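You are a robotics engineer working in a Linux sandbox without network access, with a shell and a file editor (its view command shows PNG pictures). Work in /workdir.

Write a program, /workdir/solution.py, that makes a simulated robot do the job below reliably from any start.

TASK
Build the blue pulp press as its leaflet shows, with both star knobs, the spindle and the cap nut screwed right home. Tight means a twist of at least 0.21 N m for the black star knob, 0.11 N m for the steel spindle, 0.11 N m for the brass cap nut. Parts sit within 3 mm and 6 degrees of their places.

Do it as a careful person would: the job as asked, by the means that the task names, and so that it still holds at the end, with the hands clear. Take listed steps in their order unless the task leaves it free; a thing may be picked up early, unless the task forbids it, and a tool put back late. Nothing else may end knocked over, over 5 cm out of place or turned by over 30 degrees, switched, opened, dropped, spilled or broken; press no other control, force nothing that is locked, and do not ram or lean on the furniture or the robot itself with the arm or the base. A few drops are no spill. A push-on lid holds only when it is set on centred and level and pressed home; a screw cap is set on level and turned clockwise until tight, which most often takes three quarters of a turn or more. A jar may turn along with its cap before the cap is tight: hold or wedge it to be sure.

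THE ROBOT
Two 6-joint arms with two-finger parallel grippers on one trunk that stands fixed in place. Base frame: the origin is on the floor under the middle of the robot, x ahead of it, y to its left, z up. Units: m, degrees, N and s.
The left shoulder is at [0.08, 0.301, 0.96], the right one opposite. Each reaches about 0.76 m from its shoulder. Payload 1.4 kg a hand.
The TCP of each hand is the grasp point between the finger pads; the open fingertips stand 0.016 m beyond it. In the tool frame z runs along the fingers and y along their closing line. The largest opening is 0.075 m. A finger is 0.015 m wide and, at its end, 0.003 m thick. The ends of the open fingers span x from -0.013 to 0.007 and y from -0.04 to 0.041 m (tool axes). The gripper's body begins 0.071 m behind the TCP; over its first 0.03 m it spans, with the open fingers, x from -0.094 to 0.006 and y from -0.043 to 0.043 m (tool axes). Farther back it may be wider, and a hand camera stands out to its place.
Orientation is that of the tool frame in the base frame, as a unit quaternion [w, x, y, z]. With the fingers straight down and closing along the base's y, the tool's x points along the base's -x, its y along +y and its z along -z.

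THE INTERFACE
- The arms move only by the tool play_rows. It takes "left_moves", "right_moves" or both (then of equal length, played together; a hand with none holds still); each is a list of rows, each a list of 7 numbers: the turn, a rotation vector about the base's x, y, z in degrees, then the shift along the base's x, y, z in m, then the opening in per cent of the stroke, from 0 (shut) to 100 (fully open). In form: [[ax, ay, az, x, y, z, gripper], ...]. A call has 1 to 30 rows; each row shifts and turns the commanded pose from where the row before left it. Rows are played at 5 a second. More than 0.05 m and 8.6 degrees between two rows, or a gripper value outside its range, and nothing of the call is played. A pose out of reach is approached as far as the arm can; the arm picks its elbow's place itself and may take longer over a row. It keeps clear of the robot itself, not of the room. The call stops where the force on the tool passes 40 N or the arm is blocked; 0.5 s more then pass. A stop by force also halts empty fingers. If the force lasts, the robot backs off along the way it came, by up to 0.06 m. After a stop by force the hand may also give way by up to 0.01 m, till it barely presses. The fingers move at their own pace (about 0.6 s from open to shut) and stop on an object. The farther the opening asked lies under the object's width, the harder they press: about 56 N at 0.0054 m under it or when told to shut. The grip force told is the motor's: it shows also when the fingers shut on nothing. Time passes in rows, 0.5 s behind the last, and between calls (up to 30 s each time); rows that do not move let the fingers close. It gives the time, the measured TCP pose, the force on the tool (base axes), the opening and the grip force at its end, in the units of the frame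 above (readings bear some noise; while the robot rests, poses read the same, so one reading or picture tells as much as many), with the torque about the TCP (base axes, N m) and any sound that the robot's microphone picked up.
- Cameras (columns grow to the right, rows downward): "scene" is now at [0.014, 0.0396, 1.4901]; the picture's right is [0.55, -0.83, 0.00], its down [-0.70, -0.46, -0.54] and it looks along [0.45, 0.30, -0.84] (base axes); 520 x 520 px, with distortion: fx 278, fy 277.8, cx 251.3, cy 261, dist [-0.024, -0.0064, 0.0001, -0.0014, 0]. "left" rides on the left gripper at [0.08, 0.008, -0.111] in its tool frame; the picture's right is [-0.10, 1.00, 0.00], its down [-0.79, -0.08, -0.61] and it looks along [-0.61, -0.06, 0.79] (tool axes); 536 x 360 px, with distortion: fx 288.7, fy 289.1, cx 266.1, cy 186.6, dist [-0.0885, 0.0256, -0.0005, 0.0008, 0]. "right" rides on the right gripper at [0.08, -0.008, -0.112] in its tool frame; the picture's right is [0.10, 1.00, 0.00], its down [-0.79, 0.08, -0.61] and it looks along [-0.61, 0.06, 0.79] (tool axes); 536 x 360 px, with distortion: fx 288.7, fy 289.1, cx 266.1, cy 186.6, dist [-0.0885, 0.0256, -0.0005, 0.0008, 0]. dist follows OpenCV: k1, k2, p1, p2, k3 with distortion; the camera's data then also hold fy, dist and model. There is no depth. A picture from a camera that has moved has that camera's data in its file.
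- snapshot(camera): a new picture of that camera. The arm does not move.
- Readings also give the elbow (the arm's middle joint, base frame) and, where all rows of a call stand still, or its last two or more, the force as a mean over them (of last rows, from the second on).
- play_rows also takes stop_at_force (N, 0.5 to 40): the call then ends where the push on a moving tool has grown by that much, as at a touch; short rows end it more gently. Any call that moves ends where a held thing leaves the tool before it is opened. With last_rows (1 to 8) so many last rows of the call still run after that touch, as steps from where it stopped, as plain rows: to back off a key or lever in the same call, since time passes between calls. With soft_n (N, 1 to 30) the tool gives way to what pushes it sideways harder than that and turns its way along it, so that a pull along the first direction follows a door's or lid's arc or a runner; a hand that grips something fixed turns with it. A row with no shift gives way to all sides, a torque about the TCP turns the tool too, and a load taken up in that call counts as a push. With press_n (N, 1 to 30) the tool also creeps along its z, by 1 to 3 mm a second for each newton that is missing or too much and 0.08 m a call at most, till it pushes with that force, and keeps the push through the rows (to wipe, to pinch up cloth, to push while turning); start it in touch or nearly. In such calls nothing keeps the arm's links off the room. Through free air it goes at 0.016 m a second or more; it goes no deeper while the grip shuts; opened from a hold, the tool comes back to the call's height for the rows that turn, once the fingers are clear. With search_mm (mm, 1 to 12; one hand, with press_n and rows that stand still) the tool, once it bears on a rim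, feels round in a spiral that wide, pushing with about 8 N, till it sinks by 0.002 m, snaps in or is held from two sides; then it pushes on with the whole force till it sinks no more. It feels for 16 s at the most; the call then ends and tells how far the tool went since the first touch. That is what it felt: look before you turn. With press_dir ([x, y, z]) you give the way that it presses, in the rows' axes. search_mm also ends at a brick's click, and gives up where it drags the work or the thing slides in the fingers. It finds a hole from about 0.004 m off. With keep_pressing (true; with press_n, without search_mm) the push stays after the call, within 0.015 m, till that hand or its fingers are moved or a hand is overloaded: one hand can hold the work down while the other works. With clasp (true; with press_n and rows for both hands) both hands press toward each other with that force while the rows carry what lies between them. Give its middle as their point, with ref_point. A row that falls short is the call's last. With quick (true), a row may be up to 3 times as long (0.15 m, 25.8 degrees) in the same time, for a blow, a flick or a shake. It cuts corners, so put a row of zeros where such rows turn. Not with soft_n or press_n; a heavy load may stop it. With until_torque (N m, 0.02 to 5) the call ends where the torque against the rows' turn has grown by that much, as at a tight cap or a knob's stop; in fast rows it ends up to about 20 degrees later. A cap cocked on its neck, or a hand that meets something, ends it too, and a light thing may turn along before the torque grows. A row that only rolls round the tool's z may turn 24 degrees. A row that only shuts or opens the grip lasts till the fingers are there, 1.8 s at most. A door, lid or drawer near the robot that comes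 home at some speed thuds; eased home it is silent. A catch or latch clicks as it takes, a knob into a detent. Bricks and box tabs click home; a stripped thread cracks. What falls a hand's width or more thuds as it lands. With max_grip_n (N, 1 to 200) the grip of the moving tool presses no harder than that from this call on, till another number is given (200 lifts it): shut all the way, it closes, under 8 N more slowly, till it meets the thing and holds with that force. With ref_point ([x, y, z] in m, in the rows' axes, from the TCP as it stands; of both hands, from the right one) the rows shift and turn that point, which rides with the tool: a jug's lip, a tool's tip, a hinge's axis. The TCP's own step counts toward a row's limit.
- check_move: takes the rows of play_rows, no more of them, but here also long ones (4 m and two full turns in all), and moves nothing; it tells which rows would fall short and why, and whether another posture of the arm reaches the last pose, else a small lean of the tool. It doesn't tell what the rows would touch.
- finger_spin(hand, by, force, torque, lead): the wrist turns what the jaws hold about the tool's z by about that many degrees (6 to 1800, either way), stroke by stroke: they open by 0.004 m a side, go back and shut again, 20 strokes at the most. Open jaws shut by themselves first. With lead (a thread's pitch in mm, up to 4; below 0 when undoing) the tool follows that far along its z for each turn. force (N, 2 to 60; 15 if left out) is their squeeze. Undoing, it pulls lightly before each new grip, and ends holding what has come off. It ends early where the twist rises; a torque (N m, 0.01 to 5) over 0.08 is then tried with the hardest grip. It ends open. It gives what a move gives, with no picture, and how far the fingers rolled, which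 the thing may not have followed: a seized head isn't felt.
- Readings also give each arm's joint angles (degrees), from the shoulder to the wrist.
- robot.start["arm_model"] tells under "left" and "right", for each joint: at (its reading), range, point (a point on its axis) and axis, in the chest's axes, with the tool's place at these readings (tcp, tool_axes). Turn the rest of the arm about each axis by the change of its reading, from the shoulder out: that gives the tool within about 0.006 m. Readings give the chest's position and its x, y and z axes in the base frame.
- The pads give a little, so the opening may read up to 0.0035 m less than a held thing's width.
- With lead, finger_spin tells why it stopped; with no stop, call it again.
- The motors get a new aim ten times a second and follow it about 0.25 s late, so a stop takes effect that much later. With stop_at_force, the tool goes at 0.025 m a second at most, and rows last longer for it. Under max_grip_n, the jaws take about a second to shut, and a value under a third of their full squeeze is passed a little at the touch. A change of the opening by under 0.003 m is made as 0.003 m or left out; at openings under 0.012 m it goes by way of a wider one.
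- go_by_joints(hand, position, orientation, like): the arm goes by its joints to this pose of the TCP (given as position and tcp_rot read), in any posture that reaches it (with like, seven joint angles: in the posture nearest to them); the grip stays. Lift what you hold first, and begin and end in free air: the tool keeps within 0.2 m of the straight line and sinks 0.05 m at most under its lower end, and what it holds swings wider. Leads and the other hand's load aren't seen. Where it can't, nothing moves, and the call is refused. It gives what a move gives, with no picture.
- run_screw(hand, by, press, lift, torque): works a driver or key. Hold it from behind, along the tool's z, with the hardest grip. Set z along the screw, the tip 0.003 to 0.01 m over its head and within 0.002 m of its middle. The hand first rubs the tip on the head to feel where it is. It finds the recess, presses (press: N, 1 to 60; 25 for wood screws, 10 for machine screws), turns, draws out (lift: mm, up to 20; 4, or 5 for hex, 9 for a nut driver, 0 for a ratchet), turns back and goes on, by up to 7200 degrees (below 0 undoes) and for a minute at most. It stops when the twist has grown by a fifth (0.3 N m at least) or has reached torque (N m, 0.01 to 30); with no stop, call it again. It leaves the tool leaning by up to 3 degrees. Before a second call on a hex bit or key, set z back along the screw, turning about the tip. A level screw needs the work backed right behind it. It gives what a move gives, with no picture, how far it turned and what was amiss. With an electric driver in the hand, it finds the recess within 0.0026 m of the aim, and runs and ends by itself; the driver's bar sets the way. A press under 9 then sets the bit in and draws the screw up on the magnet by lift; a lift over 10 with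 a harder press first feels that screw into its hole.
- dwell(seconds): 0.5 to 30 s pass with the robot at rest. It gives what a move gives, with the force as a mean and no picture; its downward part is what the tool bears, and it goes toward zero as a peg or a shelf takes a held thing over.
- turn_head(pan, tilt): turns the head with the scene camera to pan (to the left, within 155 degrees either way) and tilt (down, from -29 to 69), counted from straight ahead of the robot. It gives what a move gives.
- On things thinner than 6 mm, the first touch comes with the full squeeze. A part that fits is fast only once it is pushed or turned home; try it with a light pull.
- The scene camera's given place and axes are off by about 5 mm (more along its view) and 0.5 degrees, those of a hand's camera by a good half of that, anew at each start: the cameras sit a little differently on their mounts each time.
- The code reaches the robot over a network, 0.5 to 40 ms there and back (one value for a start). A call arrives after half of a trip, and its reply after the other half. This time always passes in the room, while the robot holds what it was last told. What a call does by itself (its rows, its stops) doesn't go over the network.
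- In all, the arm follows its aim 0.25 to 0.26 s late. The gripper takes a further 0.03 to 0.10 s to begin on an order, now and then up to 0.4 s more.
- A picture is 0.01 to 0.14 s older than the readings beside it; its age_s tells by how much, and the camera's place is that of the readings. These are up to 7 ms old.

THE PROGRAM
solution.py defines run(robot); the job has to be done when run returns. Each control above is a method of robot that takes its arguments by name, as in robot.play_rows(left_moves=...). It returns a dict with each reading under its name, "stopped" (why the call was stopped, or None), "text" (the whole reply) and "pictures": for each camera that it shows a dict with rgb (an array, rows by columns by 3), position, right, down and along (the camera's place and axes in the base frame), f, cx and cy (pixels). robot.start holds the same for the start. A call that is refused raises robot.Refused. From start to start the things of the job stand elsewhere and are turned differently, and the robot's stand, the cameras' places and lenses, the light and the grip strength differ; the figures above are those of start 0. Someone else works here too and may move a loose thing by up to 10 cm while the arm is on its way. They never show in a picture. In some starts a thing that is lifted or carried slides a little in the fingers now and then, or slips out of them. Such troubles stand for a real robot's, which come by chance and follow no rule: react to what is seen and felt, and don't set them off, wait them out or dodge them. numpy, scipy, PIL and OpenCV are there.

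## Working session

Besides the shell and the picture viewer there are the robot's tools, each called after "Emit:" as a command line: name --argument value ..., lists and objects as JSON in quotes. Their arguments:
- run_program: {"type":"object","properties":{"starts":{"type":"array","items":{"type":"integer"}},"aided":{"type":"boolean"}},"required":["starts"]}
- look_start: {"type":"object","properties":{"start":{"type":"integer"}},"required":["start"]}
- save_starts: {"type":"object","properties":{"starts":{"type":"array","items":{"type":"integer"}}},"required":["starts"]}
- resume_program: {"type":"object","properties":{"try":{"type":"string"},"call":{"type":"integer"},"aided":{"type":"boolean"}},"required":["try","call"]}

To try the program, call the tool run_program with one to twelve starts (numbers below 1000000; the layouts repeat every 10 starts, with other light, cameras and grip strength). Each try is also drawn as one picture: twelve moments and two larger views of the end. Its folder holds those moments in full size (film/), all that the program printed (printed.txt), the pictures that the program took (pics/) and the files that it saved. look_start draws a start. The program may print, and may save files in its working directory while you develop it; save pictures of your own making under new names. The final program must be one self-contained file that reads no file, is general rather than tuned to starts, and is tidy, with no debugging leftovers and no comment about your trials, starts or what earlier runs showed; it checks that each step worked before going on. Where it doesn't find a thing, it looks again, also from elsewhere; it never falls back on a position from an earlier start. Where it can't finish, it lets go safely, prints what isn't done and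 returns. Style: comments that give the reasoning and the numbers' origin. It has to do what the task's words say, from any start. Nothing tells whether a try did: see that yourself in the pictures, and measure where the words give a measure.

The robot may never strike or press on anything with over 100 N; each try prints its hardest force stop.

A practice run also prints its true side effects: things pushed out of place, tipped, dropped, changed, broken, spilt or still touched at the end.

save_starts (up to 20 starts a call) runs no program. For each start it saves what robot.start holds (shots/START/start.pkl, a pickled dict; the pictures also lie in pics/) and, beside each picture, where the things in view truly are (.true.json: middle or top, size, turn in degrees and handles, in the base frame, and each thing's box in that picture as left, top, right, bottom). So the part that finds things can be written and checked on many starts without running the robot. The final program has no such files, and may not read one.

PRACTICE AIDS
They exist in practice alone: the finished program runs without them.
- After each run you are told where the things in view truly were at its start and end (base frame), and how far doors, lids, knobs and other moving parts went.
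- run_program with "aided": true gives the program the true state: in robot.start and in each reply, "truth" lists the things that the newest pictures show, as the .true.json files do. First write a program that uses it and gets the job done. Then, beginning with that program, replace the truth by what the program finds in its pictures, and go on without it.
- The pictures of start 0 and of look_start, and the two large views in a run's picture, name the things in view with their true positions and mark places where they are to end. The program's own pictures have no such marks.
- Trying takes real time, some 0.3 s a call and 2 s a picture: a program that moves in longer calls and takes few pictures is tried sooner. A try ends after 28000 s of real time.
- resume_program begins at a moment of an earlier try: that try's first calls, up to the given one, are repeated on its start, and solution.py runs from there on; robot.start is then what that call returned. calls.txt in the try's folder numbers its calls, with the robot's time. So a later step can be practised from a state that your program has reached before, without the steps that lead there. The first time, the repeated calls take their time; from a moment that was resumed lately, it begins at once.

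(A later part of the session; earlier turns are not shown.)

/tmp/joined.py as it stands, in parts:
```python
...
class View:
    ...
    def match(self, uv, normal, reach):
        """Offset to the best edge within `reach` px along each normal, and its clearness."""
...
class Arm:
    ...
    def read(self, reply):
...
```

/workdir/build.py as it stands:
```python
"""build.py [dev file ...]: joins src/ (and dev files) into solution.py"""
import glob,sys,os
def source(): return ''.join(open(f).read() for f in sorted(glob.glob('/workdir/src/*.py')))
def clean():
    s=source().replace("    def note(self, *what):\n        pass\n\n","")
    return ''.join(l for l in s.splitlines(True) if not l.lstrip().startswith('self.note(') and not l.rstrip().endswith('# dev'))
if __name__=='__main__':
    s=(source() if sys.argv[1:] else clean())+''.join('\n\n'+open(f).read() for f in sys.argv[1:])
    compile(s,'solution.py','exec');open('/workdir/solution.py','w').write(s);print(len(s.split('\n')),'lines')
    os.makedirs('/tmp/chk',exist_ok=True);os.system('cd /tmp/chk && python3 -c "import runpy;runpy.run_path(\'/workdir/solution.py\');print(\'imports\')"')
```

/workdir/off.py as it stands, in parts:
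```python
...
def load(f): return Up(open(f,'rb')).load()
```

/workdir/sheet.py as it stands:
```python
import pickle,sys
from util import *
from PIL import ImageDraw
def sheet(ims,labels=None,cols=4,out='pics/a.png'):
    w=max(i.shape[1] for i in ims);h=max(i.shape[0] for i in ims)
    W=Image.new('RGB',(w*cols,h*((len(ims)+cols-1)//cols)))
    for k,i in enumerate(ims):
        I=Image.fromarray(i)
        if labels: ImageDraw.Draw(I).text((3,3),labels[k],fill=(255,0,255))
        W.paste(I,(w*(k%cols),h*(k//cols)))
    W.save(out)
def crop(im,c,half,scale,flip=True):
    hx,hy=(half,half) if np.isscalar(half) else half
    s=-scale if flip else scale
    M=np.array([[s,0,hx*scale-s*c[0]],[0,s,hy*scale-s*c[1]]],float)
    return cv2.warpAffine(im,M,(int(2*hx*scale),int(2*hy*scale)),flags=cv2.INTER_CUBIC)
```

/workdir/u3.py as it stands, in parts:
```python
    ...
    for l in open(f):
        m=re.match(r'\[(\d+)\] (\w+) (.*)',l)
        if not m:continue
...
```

```bash
cd /workdir && ls runs | tail -12; for s in 140 146; do echo == $s; awk '/plan nut/{f=1} f' runs/029_start$s/dev.txt | cut -c1-200 | head -90; done
```

```text
028_start138
028_start139
029_start140
029_start141
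029_start142
029_start143
029_start144
029_start145
029_start146
029_start147
029_start148
029_start149
== 140
[1173] plan nut 0.85 0 35 45.00 0.0000 True
[1181] eye #131 0.61 1.00
[1183] eye #132 0.62 1.00
   trim [[-1.9,-1.0,-5.0 -2.1,-0.9,-4.9 0.5,-0.5,2.9]] rot [ 0.1 -0.3 -0. ]
   trim [[0.9,-0.5,-1.5 0.4,-0.3,-1.9 0.7,-0.3,-1.6 -0.8,-0.2,-0.4]] rot [ 0.4 -0.1 -0.5]
[1192] grip [-0.3  0.1  0.5  0.7  0.2  0.8] 0.0241
[1194] hold #133 0.77 0.74 0.67 [ 0.  -1.7 -0.  -0.3 -0.1 -0. ] inhand [ 1.  -0.1  7.9] 33.30
[1198] hold #134 0.75 0.81 0.72 [ 0.  -1.3  0.  -1.3 -0.1  1.9] inhand [ 0.  -0.1  9.6] 32.00
[1203] sight #135 0.69 0.74 inhand [1.7 0.1 7.1] 31.70
   trim [[0.5,0.5,0.5 0.5,0.5,0.7 0.2,-0.2,0.3]] rot [-0.6  0.3  0.9]
[1209] sight #136 0.70 0.66 inhand [1.5 0.2 7.4] 31.60
[1209] miss [-0.6  0.5  0.9 -1.  -0.5  0.1]
   trim [[-1.0,-0.5,0.1 -0.5,0.5,0.6 -0.5,0.5,0.6 -0.5,0.8,0.3 -0.2,1.2,0.5 0.2,-1.4,0.3 0.2,-1.4,0.2 0.3,-1.4,0.2 0.1,-0.7,0.3 0.0,0.6,0.5 -0.3,0.5,0.0 -0.3,0.6,0.3 -0.4,0.5,0.1]] rot [ 0.4  0.1 -0.9
[1224] sight #137 0.70 0.64 inhand [1.6 0.1 7.2] 31.70
[1224] miss [ 0.3  0.  -1.   0.   0.9 -0.2]
   trim [[0.0,0.9,-0.2 0.3,0.9,-0.0 -0.1,0.4,-0.1]] rot [-0.   0.2 -0.4]
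[1229] sight #138 0.69 0.71 inhand [1.6 0.2 7.1] 32.10
[1229] miss [-0.3 -0.  -0.5 -0.1 -0.2 -0.5]
[1230] depth 0.0020 [-0.1 -0.6 45.   0.  -0.7 -8. ]
[1231] depth 0.0023 [-0.4 -0.1 45.1  0.1 -0.9 -7.7]
   trim [[0.0,-0.9,-3.3 -0.2,0.7,-3.5 -0.1,0.8,0.6 0.1,0.9,1.0 -0.1,0.8,0.4 0.3,-0.2,0.9]] rot [-0.1  0.2 -1. ]
[1240] sight #139 0.69 0.65 inhand [1.9 0.1 7.1] 29.70
[1240] miss [ 1.   2.2 -1.1  0.1  0.2  0.9]
[1241] depth 0.0023 [ 0.1  2.4 44.4 -0.2  0.1 -7.7]
[1242] depth 0.0022 [-0.2  0.4 45.2 -0.1 -0.5 -7.8]
[1244] hold #140 0.67 0.71 0.62 [ 0.  -2.  -0.  -1.5 -0.   2.2] inhand [0.8 0.1 9.1] 27.70
   trim [[-1.4,0.5,-1.7 -1.1,0.6,-1.1 -1.2,1.1,-0.1 -1.0,1.0,-0.2 -0.6,0.3,-0.2 0.2,1.2,0.8 0.4,-1.0,0.5 0.4,-0.8,0.5 0.3,-0.4,0.5 0.1,0.9,0.7 -0.2,0.8,0.1 -0.1,0.8,0.2 -0.2,0.8,-0.0]] rot [ 1.6  2.3 
[1259] sight #141 0.70 0.67 inhand [1.9 0.1 7.3] 27.70
[1259] miss [ 1.6  2.4 -2.4  1.4 -0.4 -0.9]
   trim [[1.4,-0.4,-0.9 1.1,0.8,-0.8 0.6,0.5,-0.1 0.2,-0.2,-0.5 0.4,-0.1,-0.1 0.1,-0.1,1.0 0.1,-0.1,0.9 0.1,-0.1,0.8 0.3,-0.0,-0.4 0.1,-0.1,-0.4 0.2,-0.0,-0.3 0.1,-0.1,0.3 0.0,-0.1,0.3]] rot [ 1.   2.
[1274] sight #142 0.71 0.67 inhand [2.1 0.1 7.1] 27.60
[1274] miss [ 0.9  2.7 -0.8  0.3  0.1  0.5]
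[1275] depth -0.0008 [ -0.3   3.   44.7  -0.8   0.5 -10.8]
[1280] sight #143 0.67 0.64 inhand [2.  0.  7.2] 27.30
   trim [[-0.8,0.1,-2.0 -0.4,0.6,-0.7 -0.5,0.2,-0.3 -0.2,0.4,-0.1 0.0,0.5,0.6 -0.4,0.3,0.1 -0.2,0.4,0.4 -0.3,0.4,0.4 0.3,-1.1,0.7 0.5,-1.0,0.9 0.4,-1.0,0.8 0.0,0.2,0.7 0.1,0.2,0.8]] rot [ 1.4  3.  -2.
[1295] sight #144 0.50 0.47 inhand [2.  0.  7.1] 27.20
[1295] miss [ 1.5  2.9 -2.3 -0.4  0.5  0.6]
   trim [[-0.4,0.5,0.6 -0.5,0.3,0.4 -0.2,0.3,0.3 0.0,0.0,0.6 -0.1,-0.0,0.5 -0.2,-0.1,0.4 -0.2,-0.3,0.4 0.4,0.3,1.2 0.1,0.3,0.6 0.1,0.2,0.3 0.3,0.2,1.0 0.0,0.0,0.9 0.0,0.1,0.7]] rot [ 1.7  2.8 -2.7]
[1310] sight #145 0.45 0.50 inhand [1.2 0.1 8.4] 25.40
[1310] miss [ 2.4  4.4 -2.7 -2.3  1.2  1.1]
   trim [[-2.3,1.2,1.1 -2.3,1.2,1.0 -1.7,1.0,-0.4 0.4,1.5,1.9 -0.0,0.6,1.3 0.3,-0.7,1.4 0.6,-0.6,1.7 0.2,-0.3,1.4 0.3,0.1,1.7 0.0,0.1,1.4 0.2,0.1,-1.4 -0.0,-0.0,-1.4 0.2,0.1,-1.1]] rot [ 2.1  4.9 -2.5
[1325] sight #146 0.46 0.49 inhand [1.1 0.1 8.5] 25.30
[1325] miss [ 2.1  4.9 -2.5  0.2  0.1 -1.2]
[1326] depth -0.0002 [  0.1   5.4  43.    0.4   0.2 -10.2]
[1328] hold #147 0.65 0.62 0.51 [ 0.  -0.3 -0.   0.  -0.1 -0.1] inhand [1.2 0.  8.3] 25.00
   trim [[-0.6,0.9,-3.6 -0.4,1.4,-3.4 -0.5,0.8,-0.8 -0.4,0.8,1.9 -0.2,0.4,1.8 -0.2,0.3,1.6 0.2,-1.4,-0.3 0.2,-0.7,-0.2 0.2,-0.5,0.2 0.0,1.0,0.7 -0.4,0.7,0.0 -0.4,0.8,0.4 -0.3,0.8,0.4]] rot [ 2.7  4.8 
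[1343] sight #148 0.46 0.49 inhand [1.3 0.1 8.2] 25.30
[1343] miss [ 2.7  4.9 -3.2 -0.3  0.7  0.7]
   trim [[-0.3,0.7,0.7 -0.6,0.6,0.3 -0.2,1.0,0.8 -0.5,0.8,0.3 0.0,-0.4,0.7 -0.1,-0.4,0.4 -0.0,-0.0,-0.1 0.2,0.1,0.4 0.1,-0.0,0.5 0.2,-0.0,0.8 0.1,0.1,0.8 -0.1,0.0,0.5 0.1,0.1,0.8]] rot [ 3.   4.8 -4.2
[1358] sight #149 0.45 0.50 inhand [0.8 0.  9. ] 25.30
[1358] miss [ 3.1  5.1 -4.2 -0.7  0.5  1.2]
   trim [[-0.7,0.5,1.2 -0.7,0.9,0.9 -0.5,0.7,1.0 -0.3,1.0,1.6 -0.1,-0.5,1.0 0.3,0.1,1.2 0.4,0.2,1.5 -0.2,0.1,0.3 -0.1,0.1,0.4 -0.2,0.1,0.6 -0.1,0.1,0.6 -0.0,0.1,0.7 0.0,0.1,0.8]] rot [ 3.5  4.9 -5.2]
[1373] sight #150 0.46 0.55 inhand [ 0.4 -0.   9.7] 24.80
[1373] miss [ 3.5  5.  -5.2 -1.1  0.4  1. ]
[1374] depth 0.0002 [ 1.2  6.2 40.2 -0.2 -0.  -9.8]
   trim [[-0.0,0.8,-3.5 0.3,0.5,-3.1 0.5,0.5,0.1 -0.0,-0.2,1.4 0.1,0.1,1.9 0.1,0.1,1.8 -0.1,0.4,1.6 -0.1,0.4,1.6 -0.1,0.4,1.5 -0.1,0.4,1.5 -0.2,0.3,1.4 -0.3,0.2,1.3 0.3,-2.2,1.0]] rot [ 3.   5.2 -4.7]
[1390] sight #151 0.46 0.55 inhand [ 0.  -0.  10.3] 24.30
[1390] miss [ 3.2  5.6 -4.7 -0.4 -2.1  2. ]
   trim [[1.7,0.9,2.6 1.3,0.6,2.1 1.3,0.5,1.9 0.9,0.3,1.2 0.9,0.0,1.4 0.2,0.5,1.3 0.0,0.3,-0.3]] rot [-1.1  0.4  2.3]
[1400] sight #152 0.48 0.52 inhand [ 0.4 -0.   9.7] 24.60
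[1400] miss [-1.2  0.2  2.3 -0.   0.9 -0.8]
   trim [[-0.0,0.9,-0.8 -0.4,0.8,-1.2 0.1,0.2,-0.9]] rot [-1.1  0.1  2. ]
[1405] sight #153 0.49 0.49 inhand [0.4 0.  9.6] 24.70
[1405] miss [-1.2  0.   2.1  0.2  0.1 -0.2]
[1406] depth 0.0012 [-1.1 -0.5 47.6 -0.4 -0.9 -8.8]
[1407] depth 0.0017 [ 0.2  0.1 45.2 -1.  -0.2 -8.3]
[1409] hold #154 0.69 0.65 0.52 [ 0.   0.1 -0.   0.2 -0.  -0.3] inhand [ 0.7 -0.   9.3] 24.70
   trim [[-1.2,-1.2,-0.7 -0.8,-0.7,-1.0 -0.2,0.4,-1.0]] rot [ 0.9  0.  -2.4]
[1414] sight #155 0.50 0.47 inhand [1.3 0.  8.4] 25.20
[1414] miss [ 0.7 -0.4 -2.4  1.2 -0.4 -1.9]
   trim [[1.2,-0.4,-1.9 0.9,-1.0,-1.3 -0.0,-0.6,0.0 0.0,0.6,0.5 -0.2,0.5,0.2 -0.2,0.5,0.1 -0.2,0.5,0.1 -0.2,-0.1,-0.2]] rot [ 0.1 -0.4 -0.5]
[1424] sight #156 0.49 0.48 inhand [1.3 0.  8.3] 25.20
[1424] miss [ 0.1 -0.4 -0.5 -0.2 -0.1 -0.9]
[1425] depth 0.0001 [ 0.3 -0.4 45.   0.5  0.9 -9.9]
[1426] mishap the nut won't go in
[1432] hold #157 0.75 0.66 0.57 [ 0.  0. -0. -0.  0.  0.] inhand [1.3 0.1 8.3] 25.30
[1432] staging -1 0.49 0.86
[1432] plan nut 0.79 0 35 45.00 45.00 False
   trim [[2.9,1.1,1.7]] rot [ 0.2 -0.9 -0.2]
[1441] plan nut 0.80 0 30 45.00 0.0000 True
[1444] eye #158 0.59 1.00
[1446] eye #159 0.63 1.00
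   trim [[-2.5,-0.6,0.9 -2.7,-0.4,0.6 5.1,-0.1,8.2 3.3,-0.1,5.9 1.9,-0.3,1.3 1.3,-0.3,0.5]] rot [ 0.1 -1.  -0.2]
   trim [[-1.5,-0.3,-2.3 -1.8,-0.1,-2.8 -1.5,-0.1,-2.5 2.3,-0.1,1.4 -1.4,-0.3,-2.3 1.7,-0.2,0.7 1.7,-0.2,1.0]] rot [ 0.1 -0.4 -0.2]
[1461] grip [-0.1  0.4  0.2 -1.7  0.2 -0.5] 0.0244
[1463] hold #160 0.60 0.66 0.55 [ 0.  -2.8 -0.  -1.1 -0.1 -1.1] inhand [-2.2 -0.1  7. ] 26.90
[1468] hold #161 0.69 0.69 0.61 [ 0.  -0.7 -0.   0.  -0.1 -0.1] inhand [-2.1 -0.1  6.8] 26.20
[1473] sight #162 0.68 0.74 inhand [-1.   0.2  5.1] 26.80
   trim [[-0.8,0.5,-0.1 -0.7,1.1,0.0 -0.7,1.2,-0.6 0.0,-0.5,-0.1 0.3,-0.4,0.2]] rot [ 0.6 -0.2 -1.8]
[1481] sight #163 0.66 0.70 inhand [-1.3  0.2  5.6] 26.60
== 146
[1127] plan nut 0.74 1 50 105.00 82.50 True
[1132] eye #132 0.60 1.00
[1134] eye #133 0.64 1.00
   trim [[-2.8,-1.5,-2.0 0.9,-0.2,2.5]] rot [ 0.2 -0.2  0. ]
   trim [[-2.5,-2.0,-5.6 -2.0,-1.8,-5.0 -0.1,-0.9,-2.5 -0.2,-0.5,-2.3 0.5,-0.3,0.5]] rot [-0.1  0.  -0.2]
[1143] grip [ 0.1 -0.   0.2 -1.  -0.1 -0.5] 0.0247
[1145] hold #134 0.58 0.67 0.67 [ 0.  -2.4 -0.  -1.5 -0.1  2. ] inhand [-2.1 -0.1 10. ] 47.60
[1149] hold #135 0.66 0.69 0.59 [-0.  -0.6  0.  -1.6  0.1  2.1] inhand [-3.6 -0.1 12. ] 47.00
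[1153] sight #136 0.67 0.68 inhand [-3.5 -0.1 11.9] 47.60
   trim [[1.7,0.8,1.7 1.3,0.4,1.2 0.9,0.7,1.1 0.2,-0.1,-0.5]] rot [ 0.3  0.3 -0.5]
[1160] sight #137 0.65 0.70 inhand [-3.2 -0.1 11.9] 49.50
[1160] miss [ 1.6 -1.6 -0.4 -0.   0.8  0.7]
   trim [[-0.0,0.8,0.7 -1.3,-1.0,-6.2 -1.1,-1.0,-6.3 0.8,1.2,0.5 0.7,1.1,1.0 -0.1,0.2,-1.3]] rot [ 1.2 -1.7 -0.1]
[1168] sight #138 0.65 0.67 inhand [-3.5 -0.  12.3] 49.80
[1168] miss [ 1.1 -1.5 -0.2 -0.1 -0.2 -1.9]
[1169] depth -0.0003 [  1.6  -1.4  22.5   0.5   0.5 -10.3]
   trim [[0.7,0.7,-2.7 0.3,0.0,-2.8 0.3,-0.0,-2.7 0.4,0.2,-1.6]] rot [ 1.3 -1.7 -0.2]
[1176] sight #139 0.65 0.62 inhand [-3.2 -0.1 11.8] 49.70
[1176] miss [ 1.4 -1.8 -0.1  0.7  0.7 -2. ]
   trim [[0.7,0.7,-2.0 0.4,0.3,-3.1 0.6,0.5,-2.6 0.5,0.5,-1.6 0.3,0.2,-3.0 -0.8,-0.8,0.6 -0.7,-0.7,0.8 -0.7,-0.6,0.6 -0.5,-0.3,0.6 -0.1,0.1,1.5]] rot [ 1.7 -2.1 -0. ]
[1188] sight #140 0.65 0.68 inhand [-3.3 -0.1 11.9] 48.90
[1188] miss [ 1.5 -1.8 -0.1  0.5  0.5  6.1]
   trim [[0.5,0.9,1.1 -0.3,0.2,0.0]] rot [ 0.1 -0.4  0. ]
[1193] sight #141 0.65 0.68 inhand [-3.2  0.  11.9] 46.00
[1193] miss [-1.5  1.6  0.2 -0.4  0.3  1.6]
[1194] depth 0.0001 [-1.9  1.3 22.8  0.   0.5 -9.9]
[1196] hold #142 0.60 0.58 0.52 [-0.  -1.   0.  -0.3 -0.   0.1] inhand [-3.3  0.  11.8] 45.00
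   trim [[0.6,0.9,-3.1 0.6,0.8,-3.2 0.6,0.9,-3.0 0.7,0.8,-2.4 0.4,0.5,-2.7 0.2,0.4,5.0 0.5,0.8,5.2 -0.2,-0.2,1.9 -0.1,-0.1,1.9 -0.2,-0.1,1.6 -0.4,-0.3,0.8 -0.3,-0.3,0.3 0.3,0.4,3.3]] rot [-2.2  2.3  0
[1211] sight #143 0.62 0.64 inhand [-3.3 -0.  12. ] 44.30
[1211] miss [-2.3  2.2  0.7  0.3  0.3  1.8]
[1212] depth -0.0009 [ -3.    1.9  23.3  -0.6  -0.4 -10.9]
[1217] sight #144 0.65 0.71 inhand [-3.  -0.  11.5] 42.50
   trim [[1.9,-1.3,4.8 -1.4,-3.0,-19.2 1.5,1.3,-3.6 2.2,2.0,0.0 2.4,2.2,0.7 2.8,2.7,6.3 2.1,2.0,4.8 1.8,1.7,4.8 2.3,2.3,6.4 1.7,1.6,4.8 2.2,2.1,5.1 2.1,2.0,5.4 -4.0,-4.5,-6.7]] rot [-0.5  1.  -1. ]
[1234] sight #145 0.67 0.26 inhand [-2.8  0.  11.9] 41.80
[1235] hold #146 0.27 0.40 0.28 [ 0.  -0.1 -0.  -2.1 -0.1 -1.2] inhand [-4.9 -0.1 10.6] 41.60
[1235] miss [-0.9  1.7 -1.1 -5.2 -5.1  0. ]
   trim [[-3.2,-3.3,2.1 -3.2,-3.4,0.5 -3.1,-3.3,0.4 -2.9,-3.1,0.3 -2.6,-3.1,0.2 -1.0,-1.4,0.8 -1.2,-1.2,0.5 -1.3,-1.4,-1.0 -0.3,-0.3,0.9]] rot [-0.5  0.6 -0.2]
[1247] sight #147 0.67 0.41 inhand [-4.9 -0.1 10.5] 41.70
[1247] miss [-0.5  0.6 -0.1  0.3  0.2  1.8]
[1248] depth 0.0039 [-0.9  0.6 22.6  7.2  7.4 -6.1]
   trim [[7.2,7.4,0.0 1.0,1.0,-6.7 0.1,-0.1,-7.6 0.3,0.1,-4.2 -0.5,-0.6,-5.0]] rot [-2.6  2.7 -0.2]
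[1254] seat [ -3.2   2.1  22.5  -0.7  -0.9 -11.8]
[1258] sight #148 0.68 0.62
[1258] set nut [-0.48 -0.3   0.06] 1.25 -22.49 0.62
   truth before [([0.51, 0.13, 0.964], -175.0, 0)]
[1258] strokes nut 0.61 0 50 90.00 127.50
[1264] eye #149 0.53 1.00
   true [([0.51, 0.13, 0.964], -172.0, 0)]
[1266] eye #150 0.57 0.98
   true [([0.51, 0.13, 0.964], -172.0, 0)]
   trim [[-1.8,1.4,3.8 -1.0,0.8,3.8]] rot [ 0.  -0.1  0.2]
   trim [[-0.1,-0.2,-1.9 -0.1,-0.2,-1.2 -0.2,-0.2,-1.1]] rot [ 0.2  0.2 -0. ]
[1274] stroke False False 127.40 0.0600 0.0247 0.0062
[1278] stroke False False 127.63 0.10 0.0243 0.0059
[1282] stroke False False 127.52 0.0800 0.0243 0.0055
[1286] eye #151 0.66 1.00
   true [([0.51, 0.13, 0.963], 169.0, 0)]
[1286] high [  0.    0.  -45.    0.   -0.    5.2]
[1288] stroke False False 128.27 0.0700 0.0243 0.0052
[1292] stroke False False 127.89 0.0700 0.0243 0.0049
[1296] stroke False False 128.17 0.0700 0.0243 0.0045
[1300] eye #152 0.60 0.98
   true [([0.51, 0.13, 0.962], 168.0, 0)]
[1300] high [  0.    0.  -69.4   0.   -0.    4.3]
[1302] stroke False False 128.20 0.0600 0.0243 0.0043
[1306] stroke False False 127.97 0.0400 0.0243 0.0039
[1310] stroke False False 128.17 0.0600 0.0243 0.0036
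[1314] eye #153 0.66 0.98
   true [([0.51, 0.13, 0.961], 168.0, 0)]
[1314] high [ -0.   -0.  -93.7   0.   -0.    3.2]
[1316] stroke False False 128.21 0.0600 0.0243 0.0032
[1320] stroke False False 127.76 0.0400 0.0243 0.0029
[1324] stroke False False 128.08 0.11 0.0243 0.0025
[1328] eye #154 0.71 1.00
   true [([0.51, 0.13, 0.96], 168.0, 0)]
[1328] high [  -0.    -0.  -117.8    0.    -0.     2.2]
[1330] stroke False False 127.90 0.0700 0.0243 0.0022
[1334] stroke False False 127.98 0.0600 0.0243 0.0018
[1338] stroke False False 128.00 0.0700 0.0243 0.0015
[1342] eye #155 0.74 0.98
   true [([0.51, 0.13, 0.959], 168.0, 0)]
[1342] high [  -0.    -0.  -141.6    0.    -0.     1.2]
[1344] stroke False False 128.03 0.0900 0.0243 0.0012
[1348] stroke False False 128.22 0.0400 0.0243 0.0008
[1352] step 8.00 8.16 0.0900
[1353] step 16.00 16.14 0.0600
[1354] step 24.00 23.84 0.10
[1355] step 32.00 32.18 0.0700
[1356] step 40.00 40.47 0.10
[1357] step 48.00 48.36 0.12
```

```bash
cd /workdir && cat u1.py; cat u4.py; python3 - <<'E'
import pickle
C=pickle.load(open('runs/029_start140/calls.pkl','rb'))
print(len(C))
for i in range(1226,1246):
    n,k,r=C[i]
    T=[(t['name'],t['centre'],t.get('tilt')) for t in r.get('truth',[]) if 'nut' in t['name'] or 'spindle' in t['name']]
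    print(i+1,n,r.get('left_position'),T)
E
```

```text
from off import *
run=sys.argv[1]
for n in range(int(sys.argv[2]),int(sys.argv[3])+1):
    d=load(f'runs/{run}/my/{n:03d}.pkl')
    th=d['subjects'][-1];base=[t for t in d['things'] if t.name=='base'][0]
    tr=[t for t in d['truth'] if t['name'].endswith(th.name) and t['centre'][2]>0.85]
    bt=[t for t in d['truth'] if t['name'].endswith('base')]
    c=carried(th.T,th.shape.centre)
    print(n,d['kind'],'believed in base',(carried(inverse(base.T),c)*1e3).round(1),'lean',lean(th.T).round(1),[(t['centre'],t.get('tilt')) for t in tr],[(t['centre'],t['yaw']) for t in bt], [ (v.eye-c).round(2).tolist() for v in d['views']])
from off import *
run,lo,hi=sys.argv[1],int(sys.argv[2]),int(sys.argv[3])
C=load(f'runs/{run}/calls.pkl')['calls']
for i in range(lo-1,hi):
    n,k,r=C[i]
    if n=='snapshot':print(i+1,n);continue
    arm='left' if 'left_moves' in k or k.get('hand')=='left' else 'right'
    txt=[l[-100:] for l in r['text'].split('\n') if 'reach' in l or 'short' in l or 'limit' in l]
    rows=np.array(k.get(arm+'_moves',[[0]*7]))
    print(i+1,n,len(rows),np.round(r[arm+'_joint angles'],1),r[arm+'_grip_width'],np.round(r[arm+'_ft_force'],0),'sum',(rows.sum(0)[:6]*[1,1,1,1e3,1e3,1e3]).round(1),txt)
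2Traceback (most recent call last):
  File "<stdin>", line 5, in <module>
KeyError: 1226
```

```bash
cd /workdir && cat > x1.py <<'E'
from off import *
run,lo,hi=sys.argv[1],int(sys.argv[2]),int(sys.argv[3])
C=load(f'runs/{run}/calls.pkl')['calls']
for i in range(lo-1,hi):
    n,k,r=C[i]
    T=[(t['name'][-7:],t['centre'],t.get('tilt')) for t in r.get('truth',[]) if any(t['name'].endswith(x) for x in sys.argv[4:])]
    print(i+1,n,r.get('left_position'),r.get('right_position'),T)
E
python3 x1.py 029_start140 1226 1246 nut; python3 u1.py 029_start140 135 156
```

```text
1226 play_rows [0.4095, 0.3821, 0.9819] [0.3676, 0.3179, 0.9141] [('cap nut', [0.41, 0.381, 0.97], 2)]
1227 play_rows [0.4096, 0.3813, 0.982] [0.3675, 0.3184, 0.9139] [('cap nut', [0.41, 0.381, 0.97], 2)]
1228 snapshot None None [('cap nut', [0.41, 0.381, 0.97], 2)]
1229 snapshot None None [('cap nut', [0.41, 0.381, 0.97], 2)]
1230 play_rows [0.4098, 0.3815, 0.9747] [0.3675, 0.3188, 0.9142] [('cap nut', [0.41, 0.382, 0.964], 0)]
1231 play_rows [0.4093, 0.3835, 0.9753] [0.3674, 0.3189, 0.9143] [('cap nut', [0.41, 0.382, 0.964], 0)]
1232 play_rows [0.409, 0.3823, 0.9848] [0.3674, 0.319, 0.9144] [('cap nut', [0.409, 0.382, 0.973], 2)]
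1233 play_rows [0.4093, 0.3794, 0.9842] [0.3674, 0.3191, 0.9145] [('cap nut', [0.409, 0.38, 0.973], 1)]
1234 play_rows [0.4091, 0.3814, 0.9802] [0.3674, 0.3192, 0.9145] [('cap nut', [0.41, 0.38, 0.969], 1)]
1235 play_rows [0.409, 0.3816, 0.9805] [0.3674, 0.3193, 0.9146] [('cap nut', [0.41, 0.38, 0.969], 1)]
1236 play_rows [0.4091, 0.3818, 0.9811] [0.3674, 0.3194, 0.9146] [('cap nut', [0.41, 0.38, 0.969], 1)]
1237 play_rows [0.4088, 0.3828, 0.9805] [0.3674, 0.3194, 0.9146] [('cap nut', [0.409, 0.381, 0.969], 1)]
1238 play_rows [0.4088, 0.382, 0.9806] [0.3674, 0.3194, 0.9147] [('cap nut', [0.409, 0.381, 0.969], 1)]
1239 snapshot None None [('cap nut', [0.409, 0.381, 0.969], 1)]
1240 snapshot None None [('cap nut', [0.409, 0.381, 0.969], 1)]
1241 play_rows [0.4098, 0.3818, 0.9748] [0.3673, 0.3197, 0.9148] [('cap nut', [0.41, 0.382, 0.964], 0)]
1242 play_rows [0.4102, 0.3815, 0.9748] [0.3673, 0.3198, 0.9148] [('cap nut', [0.41, 0.382, 0.964], 0)]
1243 play_rows [0.4096, 0.3809, 0.9844] [0.3673, 0.3199, 0.9149] [('cap nut', [0.41, 0.382, 0.973], 1)]
1244 snapshot None None [('cap nut', [0.41, 0.382, 0.973], 1)]
1245 play_rows [0.4092, 0.3826, 0.9836] [0.3672, 0.3202, 0.9148] [('cap nut', [0.41, 0.382, 0.973], 1)]
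1246 play_rows [0.4091, 0.3825, 0.9821] [0.3672, 0.3202, 0.9148] [('cap nut', [0.409, 0.381, 0.971], 1)]
135 sight believed in base [ -4.7  -3.9 242.7] lean 1.2 [([0.405, 0.382, 0.981], 1)] [([0.389, 0.361, 0.828], -45.0)] [[-0.12, 0.07, 0.06], [-0.11, -0.19, -0.1]]
136 sight believed in base [ -0.1  -0.2 231.8] lean 1.4 [([0.41, 0.382, 0.97], 3)] [([0.389, 0.361, 0.828], -45.0)] [[-0.12, 0.07, 0.07], [-0.11, -0.18, -0.09]]
137 sight believed in base [ -0.   -1.7 232.2] lean 0.6 [([0.41, 0.38, 0.97], 2)] [([0.389, 0.361, 0.828], -45.0)] [[-0.12, 0.07, 0.07], [-0.11, -0.18, -0.09]]
138 sight believed in base [ -0.6  -0.9 232.4] lean 0.8 [([0.41, 0.381, 0.97], 2)] [([0.389, 0.361, 0.828], -45.0)] [[-0.12, 0.07, 0.07], [-0.11, -0.18, -0.09]]
139 sight believed in base [ -0.8  -1.6 231. ] lean 2.9 [([0.409, 0.381, 0.969], 1)] [([0.389, 0.361, 0.828], -45.0)] [[-0.12, 0.07, 0.06], [-0.11, -0.18, -0.09]]
140 hold believed in base [  1.3  -0.5 233.5] lean 3.7 [([0.41, 0.382, 0.973], 1)] [([0.389, 0.361, 0.828], -45.0)] [[-0.12, 0.07, 0.07]]
141 sight believed in base [ -1.3  -1.7 232.8] lean 3.3 [([0.409, 0.381, 0.971], 1)] [([0.389, 0.361, 0.828], -45.0)] [[-0.12, 0.06, 0.07], [-0.11, -0.18, -0.09]]
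142 sight believed in base [ -0.1  -1.4 231.3] lean 3.4 [([0.41, 0.381, 0.969], 1)] [([0.389, 0.361, 0.828], -45.0)] [[-0.12, 0.07, 0.07], [-0.11, -0.18, -0.09]]
143 sight believed in base [ -0.4  -1.  234.3] lean 4.3 [([0.41, 0.382, 0.973], 1)] [([0.389, 0.361, 0.828], -45.0)] [[-0.12, 0.07, 0.07], [-0.16, -0.19, 0.02]]
144 sight believed in base [ -0.5  -1.6 231.4] lean 3.8 [([0.409, 0.381, 0.97], 1)] [([0.389, 0.361, 0.828], -45.0)] [[-0.12, 0.06, 0.07], [-0.16, -0.19, 0.02]]
145 sight believed in base [  0.9  -0.8 230.9] lean 5.5 [([0.409, 0.382, 0.97], 1)] [([0.389, 0.361, 0.828], -45.0)] [[-0.12, 0.06, 0.07], [-0.17, -0.19, 0.02]]
146 sight believed in base [ -1.8  -1.9 233.2] lean 5.9 [([0.406, 0.383, 0.972], 1)] [([0.389, 0.361, 0.828], -45.0)] [[-0.12, 0.06, 0.07], [-0.16, -0.19, 0.02]]
147 hold believed in base [ -1.7  -2.4 235.5] lean 6.5 [([0.407, 0.383, 0.975], 1)] [([0.389, 0.361, 0.828], -45.0)] [[-0.12, 0.06, 0.07]]
148 sight believed in base [ -2.1  -2.3 231.2] lean 6.1 [([0.406, 0.383, 0.971], 1)] [([0.389, 0.361, 0.828], -45.0)] [[-0.12, 0.06, 0.07], [-0.16, -0.19, 0.02]]
149 sight believed in base [ -2.1  -2.1 230.6] lean 6.4 [([0.406, 0.383, 0.971], 1)] [([0.389, 0.361, 0.828], -45.0)] [[-0.12, 0.06, 0.07], [-0.16, -0.18, 0.02]]
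150 sight believed in base [ -2.   -1.7 231. ] lean 6.5 [([0.405, 0.384, 0.971], 2)] [([0.389, 0.361, 0.828], -45.0)] [[-0.12, 0.06, 0.07], [-0.17, -0.18, 0.03]]
151 sight believed in base [ -3.8   0.8 230.1] lean 6.9 [([0.405, 0.387, 0.971], 1)] [([0.389, 0.361, 0.828], -45.0)] [[-0.12, 0.06, 0.07], [-0.17, -0.19, 0.03]]
152 sight believed in base [ -0.8  -1.3 233.1] lean 1.6 [([0.406, 0.384, 0.974], 6)] [([0.389, 0.361, 0.828], -45.0)] [[-0.11, 0.07, 0.08], [-0.17, -0.18, 0.03]]
153 sight believed in base [ -1.5  -1.  232.8] lean 1.6 [([0.406, 0.384, 0.974], 6)] [([0.389, 0.361, 0.828], -45.0)] [[-0.11, 0.07, 0.08], [-0.17, -0.18, 0.03]]
154 hold believed in base [ -0.9  -0.8 233.3] lean 1.1 [([0.406, 0.384, 0.974], 5)] [([0.389, 0.361, 0.828], -45.0)] [[-0.11, 0.07, 0.08]]
155 sight believed in base [ -2.   -2.9 234.5] lean 0.5 [([0.406, 0.382, 0.974], 5)] [([0.389, 0.361, 0.828], -45.0)] [[-0.11, 0.06, 0.08], [-0.16, -0.18, 0.03]]
156 sight believed in base [ -0.7  -2.2 233.4] lean 0.3 [([0.407, 0.382, 0.973], 5)] [([0.389, 0.361, 0.828], -45.0)] [[-0.11, 0.07, 0.08], [-0.17, -0.18, 0.03]]
```

```bash
cd /workdir && ls runs | cut -d_ -f1 | uniq -c | tail -12; cat > x2.py <<'E'
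from off import *
import re,glob
top={'nut':0.964,'knob':0.918,'cup':0.768}
rows=[]
for f in sorted(glob.glob('runs/02[4-9]_*/dev.txt')):
    try: C=load(f.replace('dev.txt','calls.pkl'))['calls']
    except Exception as e: continue
    name=None;lines=open(f).read().split('\n')
    base=0
    for j,l in enumerate(lines):
        m=re.match(r'\[(\d+)\] (\w+) (.*)',l)
        if not m:continue
        c,k,rest=int(m[1]),m[2],m[3]
        if k=='plan':name=rest.split()[0];tilt=rest.split()[3]
        if k=='depth' and name==sys.argv[1] and c<=len(C):
            r=C[c-1][2]
            T=[t for t in r.get('truth',[]) if t['name'].endswith(name) and t['centre'][2]>top[name]-0.012]
            if not T: continue
            t=max(T,key=lambda t:t['centre'][2])
            g=[float(x) for x in rest[rest.index('[')+1:-1].split()]
            rows.append((f[5:-8],c,round(float(rest.split()[0])*1e3,1),round((t['centre'][2]-top[name])*1e3),t.get('tilt'),round(np.hypot(g[0],g[1]),1),round(np.hypot(g[3],g[4]),1),tilt))
for r in rows:print(*r)
for h in sorted({r[3] for r in rows}):print(h,sorted(r[2] for r in rows if r[3]==h))
E
python3 x2.py nut
```

```text
      1 018
     10 019
     10 020
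      1 021
      6 022
      6 023
     10 024
     12 025
     10 026
      6 027
     10 028
     10 029
024_start50 1403 3.5 0 0 1.3 0.6 35
024_start53 1315 -1.8 3 3 1.9 1.8 30
024_start53 1328 2.4 0 0 2.2 0.8 30
024_start53 1355 -0.5 4 1 3.4 1.3 30
024_start53 1373 3.8 1 2 0.4 0.6 30
024_start54 1103 0.4 4 3 1.2 0.4 40
024_start54 1141 5.0 0 0 7.1 0.9 40
024_start55 1281 2.9 1 1 1.7 0.4 35
024_start56 1163 4.0 0 0 2.2 0.5 25
024_start57 1071 3.5 0 0 0.4 0.1 45
025_start65 1233 4.3 0 0 4.1 0.3 35
025_start68 1331 -1.4 4 1 0.5 0.1 35
025_start68 1339 -0.3 4 1 0.5 0.1 35
025_start68 1346 3.9 0 0 1.6 1.8 35
026_start80 1514 3.6 0 0 1.2 0.1 35
026_start81 1356 2.7 1 2 0.3 0.6 25
026_start83 1169 2.6 0 0 0.6 0.1 30
026_start84 1262 2.9 0 0 1.1 0.6 40
026_start85 1191 4.1 0 0 0.9 0.3 35
026_start86 1229 1.6 3 3 0.7 0.7 25
026_start86 1230 3.8 0 0 0.3 0.2 25
026_start87 1103 4.1 0 0 1.8 0.8 45
028_start130 1413 3.3 0 0 2.7 0.1 30
028_start131 1256 3.5 0 0 1.8 0.4 25
028_start132 1346 2.7 0 0 0.5 0.9 40
028_start133 1277 3.1 0 0 0.4 0.8 30
028_start134 1334 2.9 0 0 2.9 0.2 40
028_start135 1416 -1.9 4 2 0.9 0.9 35
028_start135 1428 2.8 0 0 1.1 0.2 35
028_start137 1318 2.9 0 0 0.4 0.4 40
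028_start138 1213 4.6 0 0 3.4 0.1 35
028_start139 1340 3.5 0 0 1.5 0.2 35
029_start140 1230 2.0 0 0 0.6 0.7 35
029_start140 1231 2.3 0 0 0.4 0.9 35
029_start140 1241 2.3 0 0 2.4 0.2 35
029_start140 1242 2.2 0 0 0.4 0.5 35
029_start140 1275 -0.8 3 0 3.0 0.9 35
029_start140 1326 -0.2 4 1 5.4 0.4 35
029_start140 1374 0.2 4 2 6.3 0.2 35
029_start140 1406 1.2 5 6 1.2 1.0 35
029_start140 1407 1.7 5 5 0.2 1.0 35
029_start140 1425 0.1 4 5 0.5 1.0 35
029_start140 1491 3.1 0 0 0.4 0.4 30
029_start141 1346 -7.5 0 129 3.4 10.2 45
029_start141 1396 -6.8 2 118 8.6 8.1 45
029_start141 1446 -4.5 1 120 7.8 8.3 45
029_start141 1501 -4.4 3 115 12.6 9.6 45
029_start141 1551 -2.8 5 132 1.2 1.7 45
029_start141 1574 -3.1 5 132 2.3 1.6 45
029_start141 1623 -6.6 5 131 2.8 1.5 45
029_start141 1677 -0.6 4 135 0.5 0.3 25
029_start141 1705 -1.1 4 134 2.1 0.7 25
029_start141 1738 0.6 4 134 2.6 2.7 25
029_start141 1758 -2.8 4 135 1.4 0.6 25
029_start141 1778 -5.4 6 133 0.3 1.4 25
029_start141 1795 -4.9 6 133 1.0 0.5 25
029_start141 1811 -5.3 6 133 0.7 1.0 25
029_start141 1896 -8.9 5 136 9.2 5.6 40
029_start141 2002 -7.4 4 179 3.4 2.7 25
029_start141 2052 -2.1 -2 179 7.1 13.5 25
029_start141 2103 -3.2 0 169 13.9 13.2 25
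029_start141 2157 -3.5 0 169 13.5 13.0 25
029_start141 2208 -2.3 -2 178 6.1 14.3 25
029_start141 2257 -2.5 -1 174 7.4 13.5 25
029_start141 2308 -1.4 -2 176 9.0 12.4 25
029_start141 2398 0.7 -3 175 7.9 12.3 45
029_start141 2448 -0.5 1 176 1.1 10.6 45
029_start141 2488 4.2 -4 171 10.6 12.6 45
029_start142 1344 1.9 1 4 0.4 0.5 45
029_start142 1345 3.1 0 0 0.2 0.5 45
029_start143 1192 2.4 2 1 0.3 0.7 35
029_start143 1193 4.4 0 0 0.0 1.2 35
029_start144 1324 -0.9 4 1 1.9 0.8 45
029_start144 1334 -1.3 4 1 1.3 0.3 45
029_start144 1362 4.3 0 0 2.8 0.8 45
029_start145 1228 2.9 0 0 2.5 0.6 35
029_start146 1169 -0.3 4 2 2.1 0.7 50
029_start146 1194 0.1 5 5 2.3 0.5 50
029_start146 1212 -0.9 6 5 3.6 0.7 50
029_start146 1248 3.9 1 24 1.1 10.3 50
029_start147 1101 2.0 0 0 0.9 0.1 45
029_start147 1102 3.3 0 0 0.6 0.1 45
029_start148 1303 3.3 0 0 0.5 0.4 40
029_start149 1303 -1.2 4 3 1.0 0.6 35
029_start149 1334 4.1 0 0 1.8 0.4 35
-4 [4.2]
-3 [0.7]
-2 [-2.3, -2.1, -1.4]
-1 [-2.5]
0 [-7.5, -3.5, -3.2, 2.0, 2.0, 2.2, 2.3, 2.3, 2.4, 2.6, 2.7, 2.8, 2.9, 2.9, 2.9, 2.9, 3.1, 3.1, 3.1, 3.3, 3.3, 3.3, 3.5, 3.5, 3.5, 3.5, 3.6, 3.8, 3.9, 4.0, 4.1, 4.1, 4.1, 4.3, 4.3, 4.4, 4.6, 5.0]
1 [-4.5, -0.5, 1.9, 2.7, 2.9, 3.8, 3.9]
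2 [-6.8, 2.4]
3 [-4.4, -1.8, -0.8, 1.6]
4 [-7.4, -2.8, -1.9, -1.4, -1.3, -1.2, -1.1, -0.9, -0.6, -0.5, -0.3, -0.3, -0.2, 0.1, 0.2, 0.4, 0.6]
5 [-8.9, -6.6, -3.1, -2.8, 0.1, 1.2, 1.7]
6 [-5.4, -5.3, -4.9, -0.9]
```

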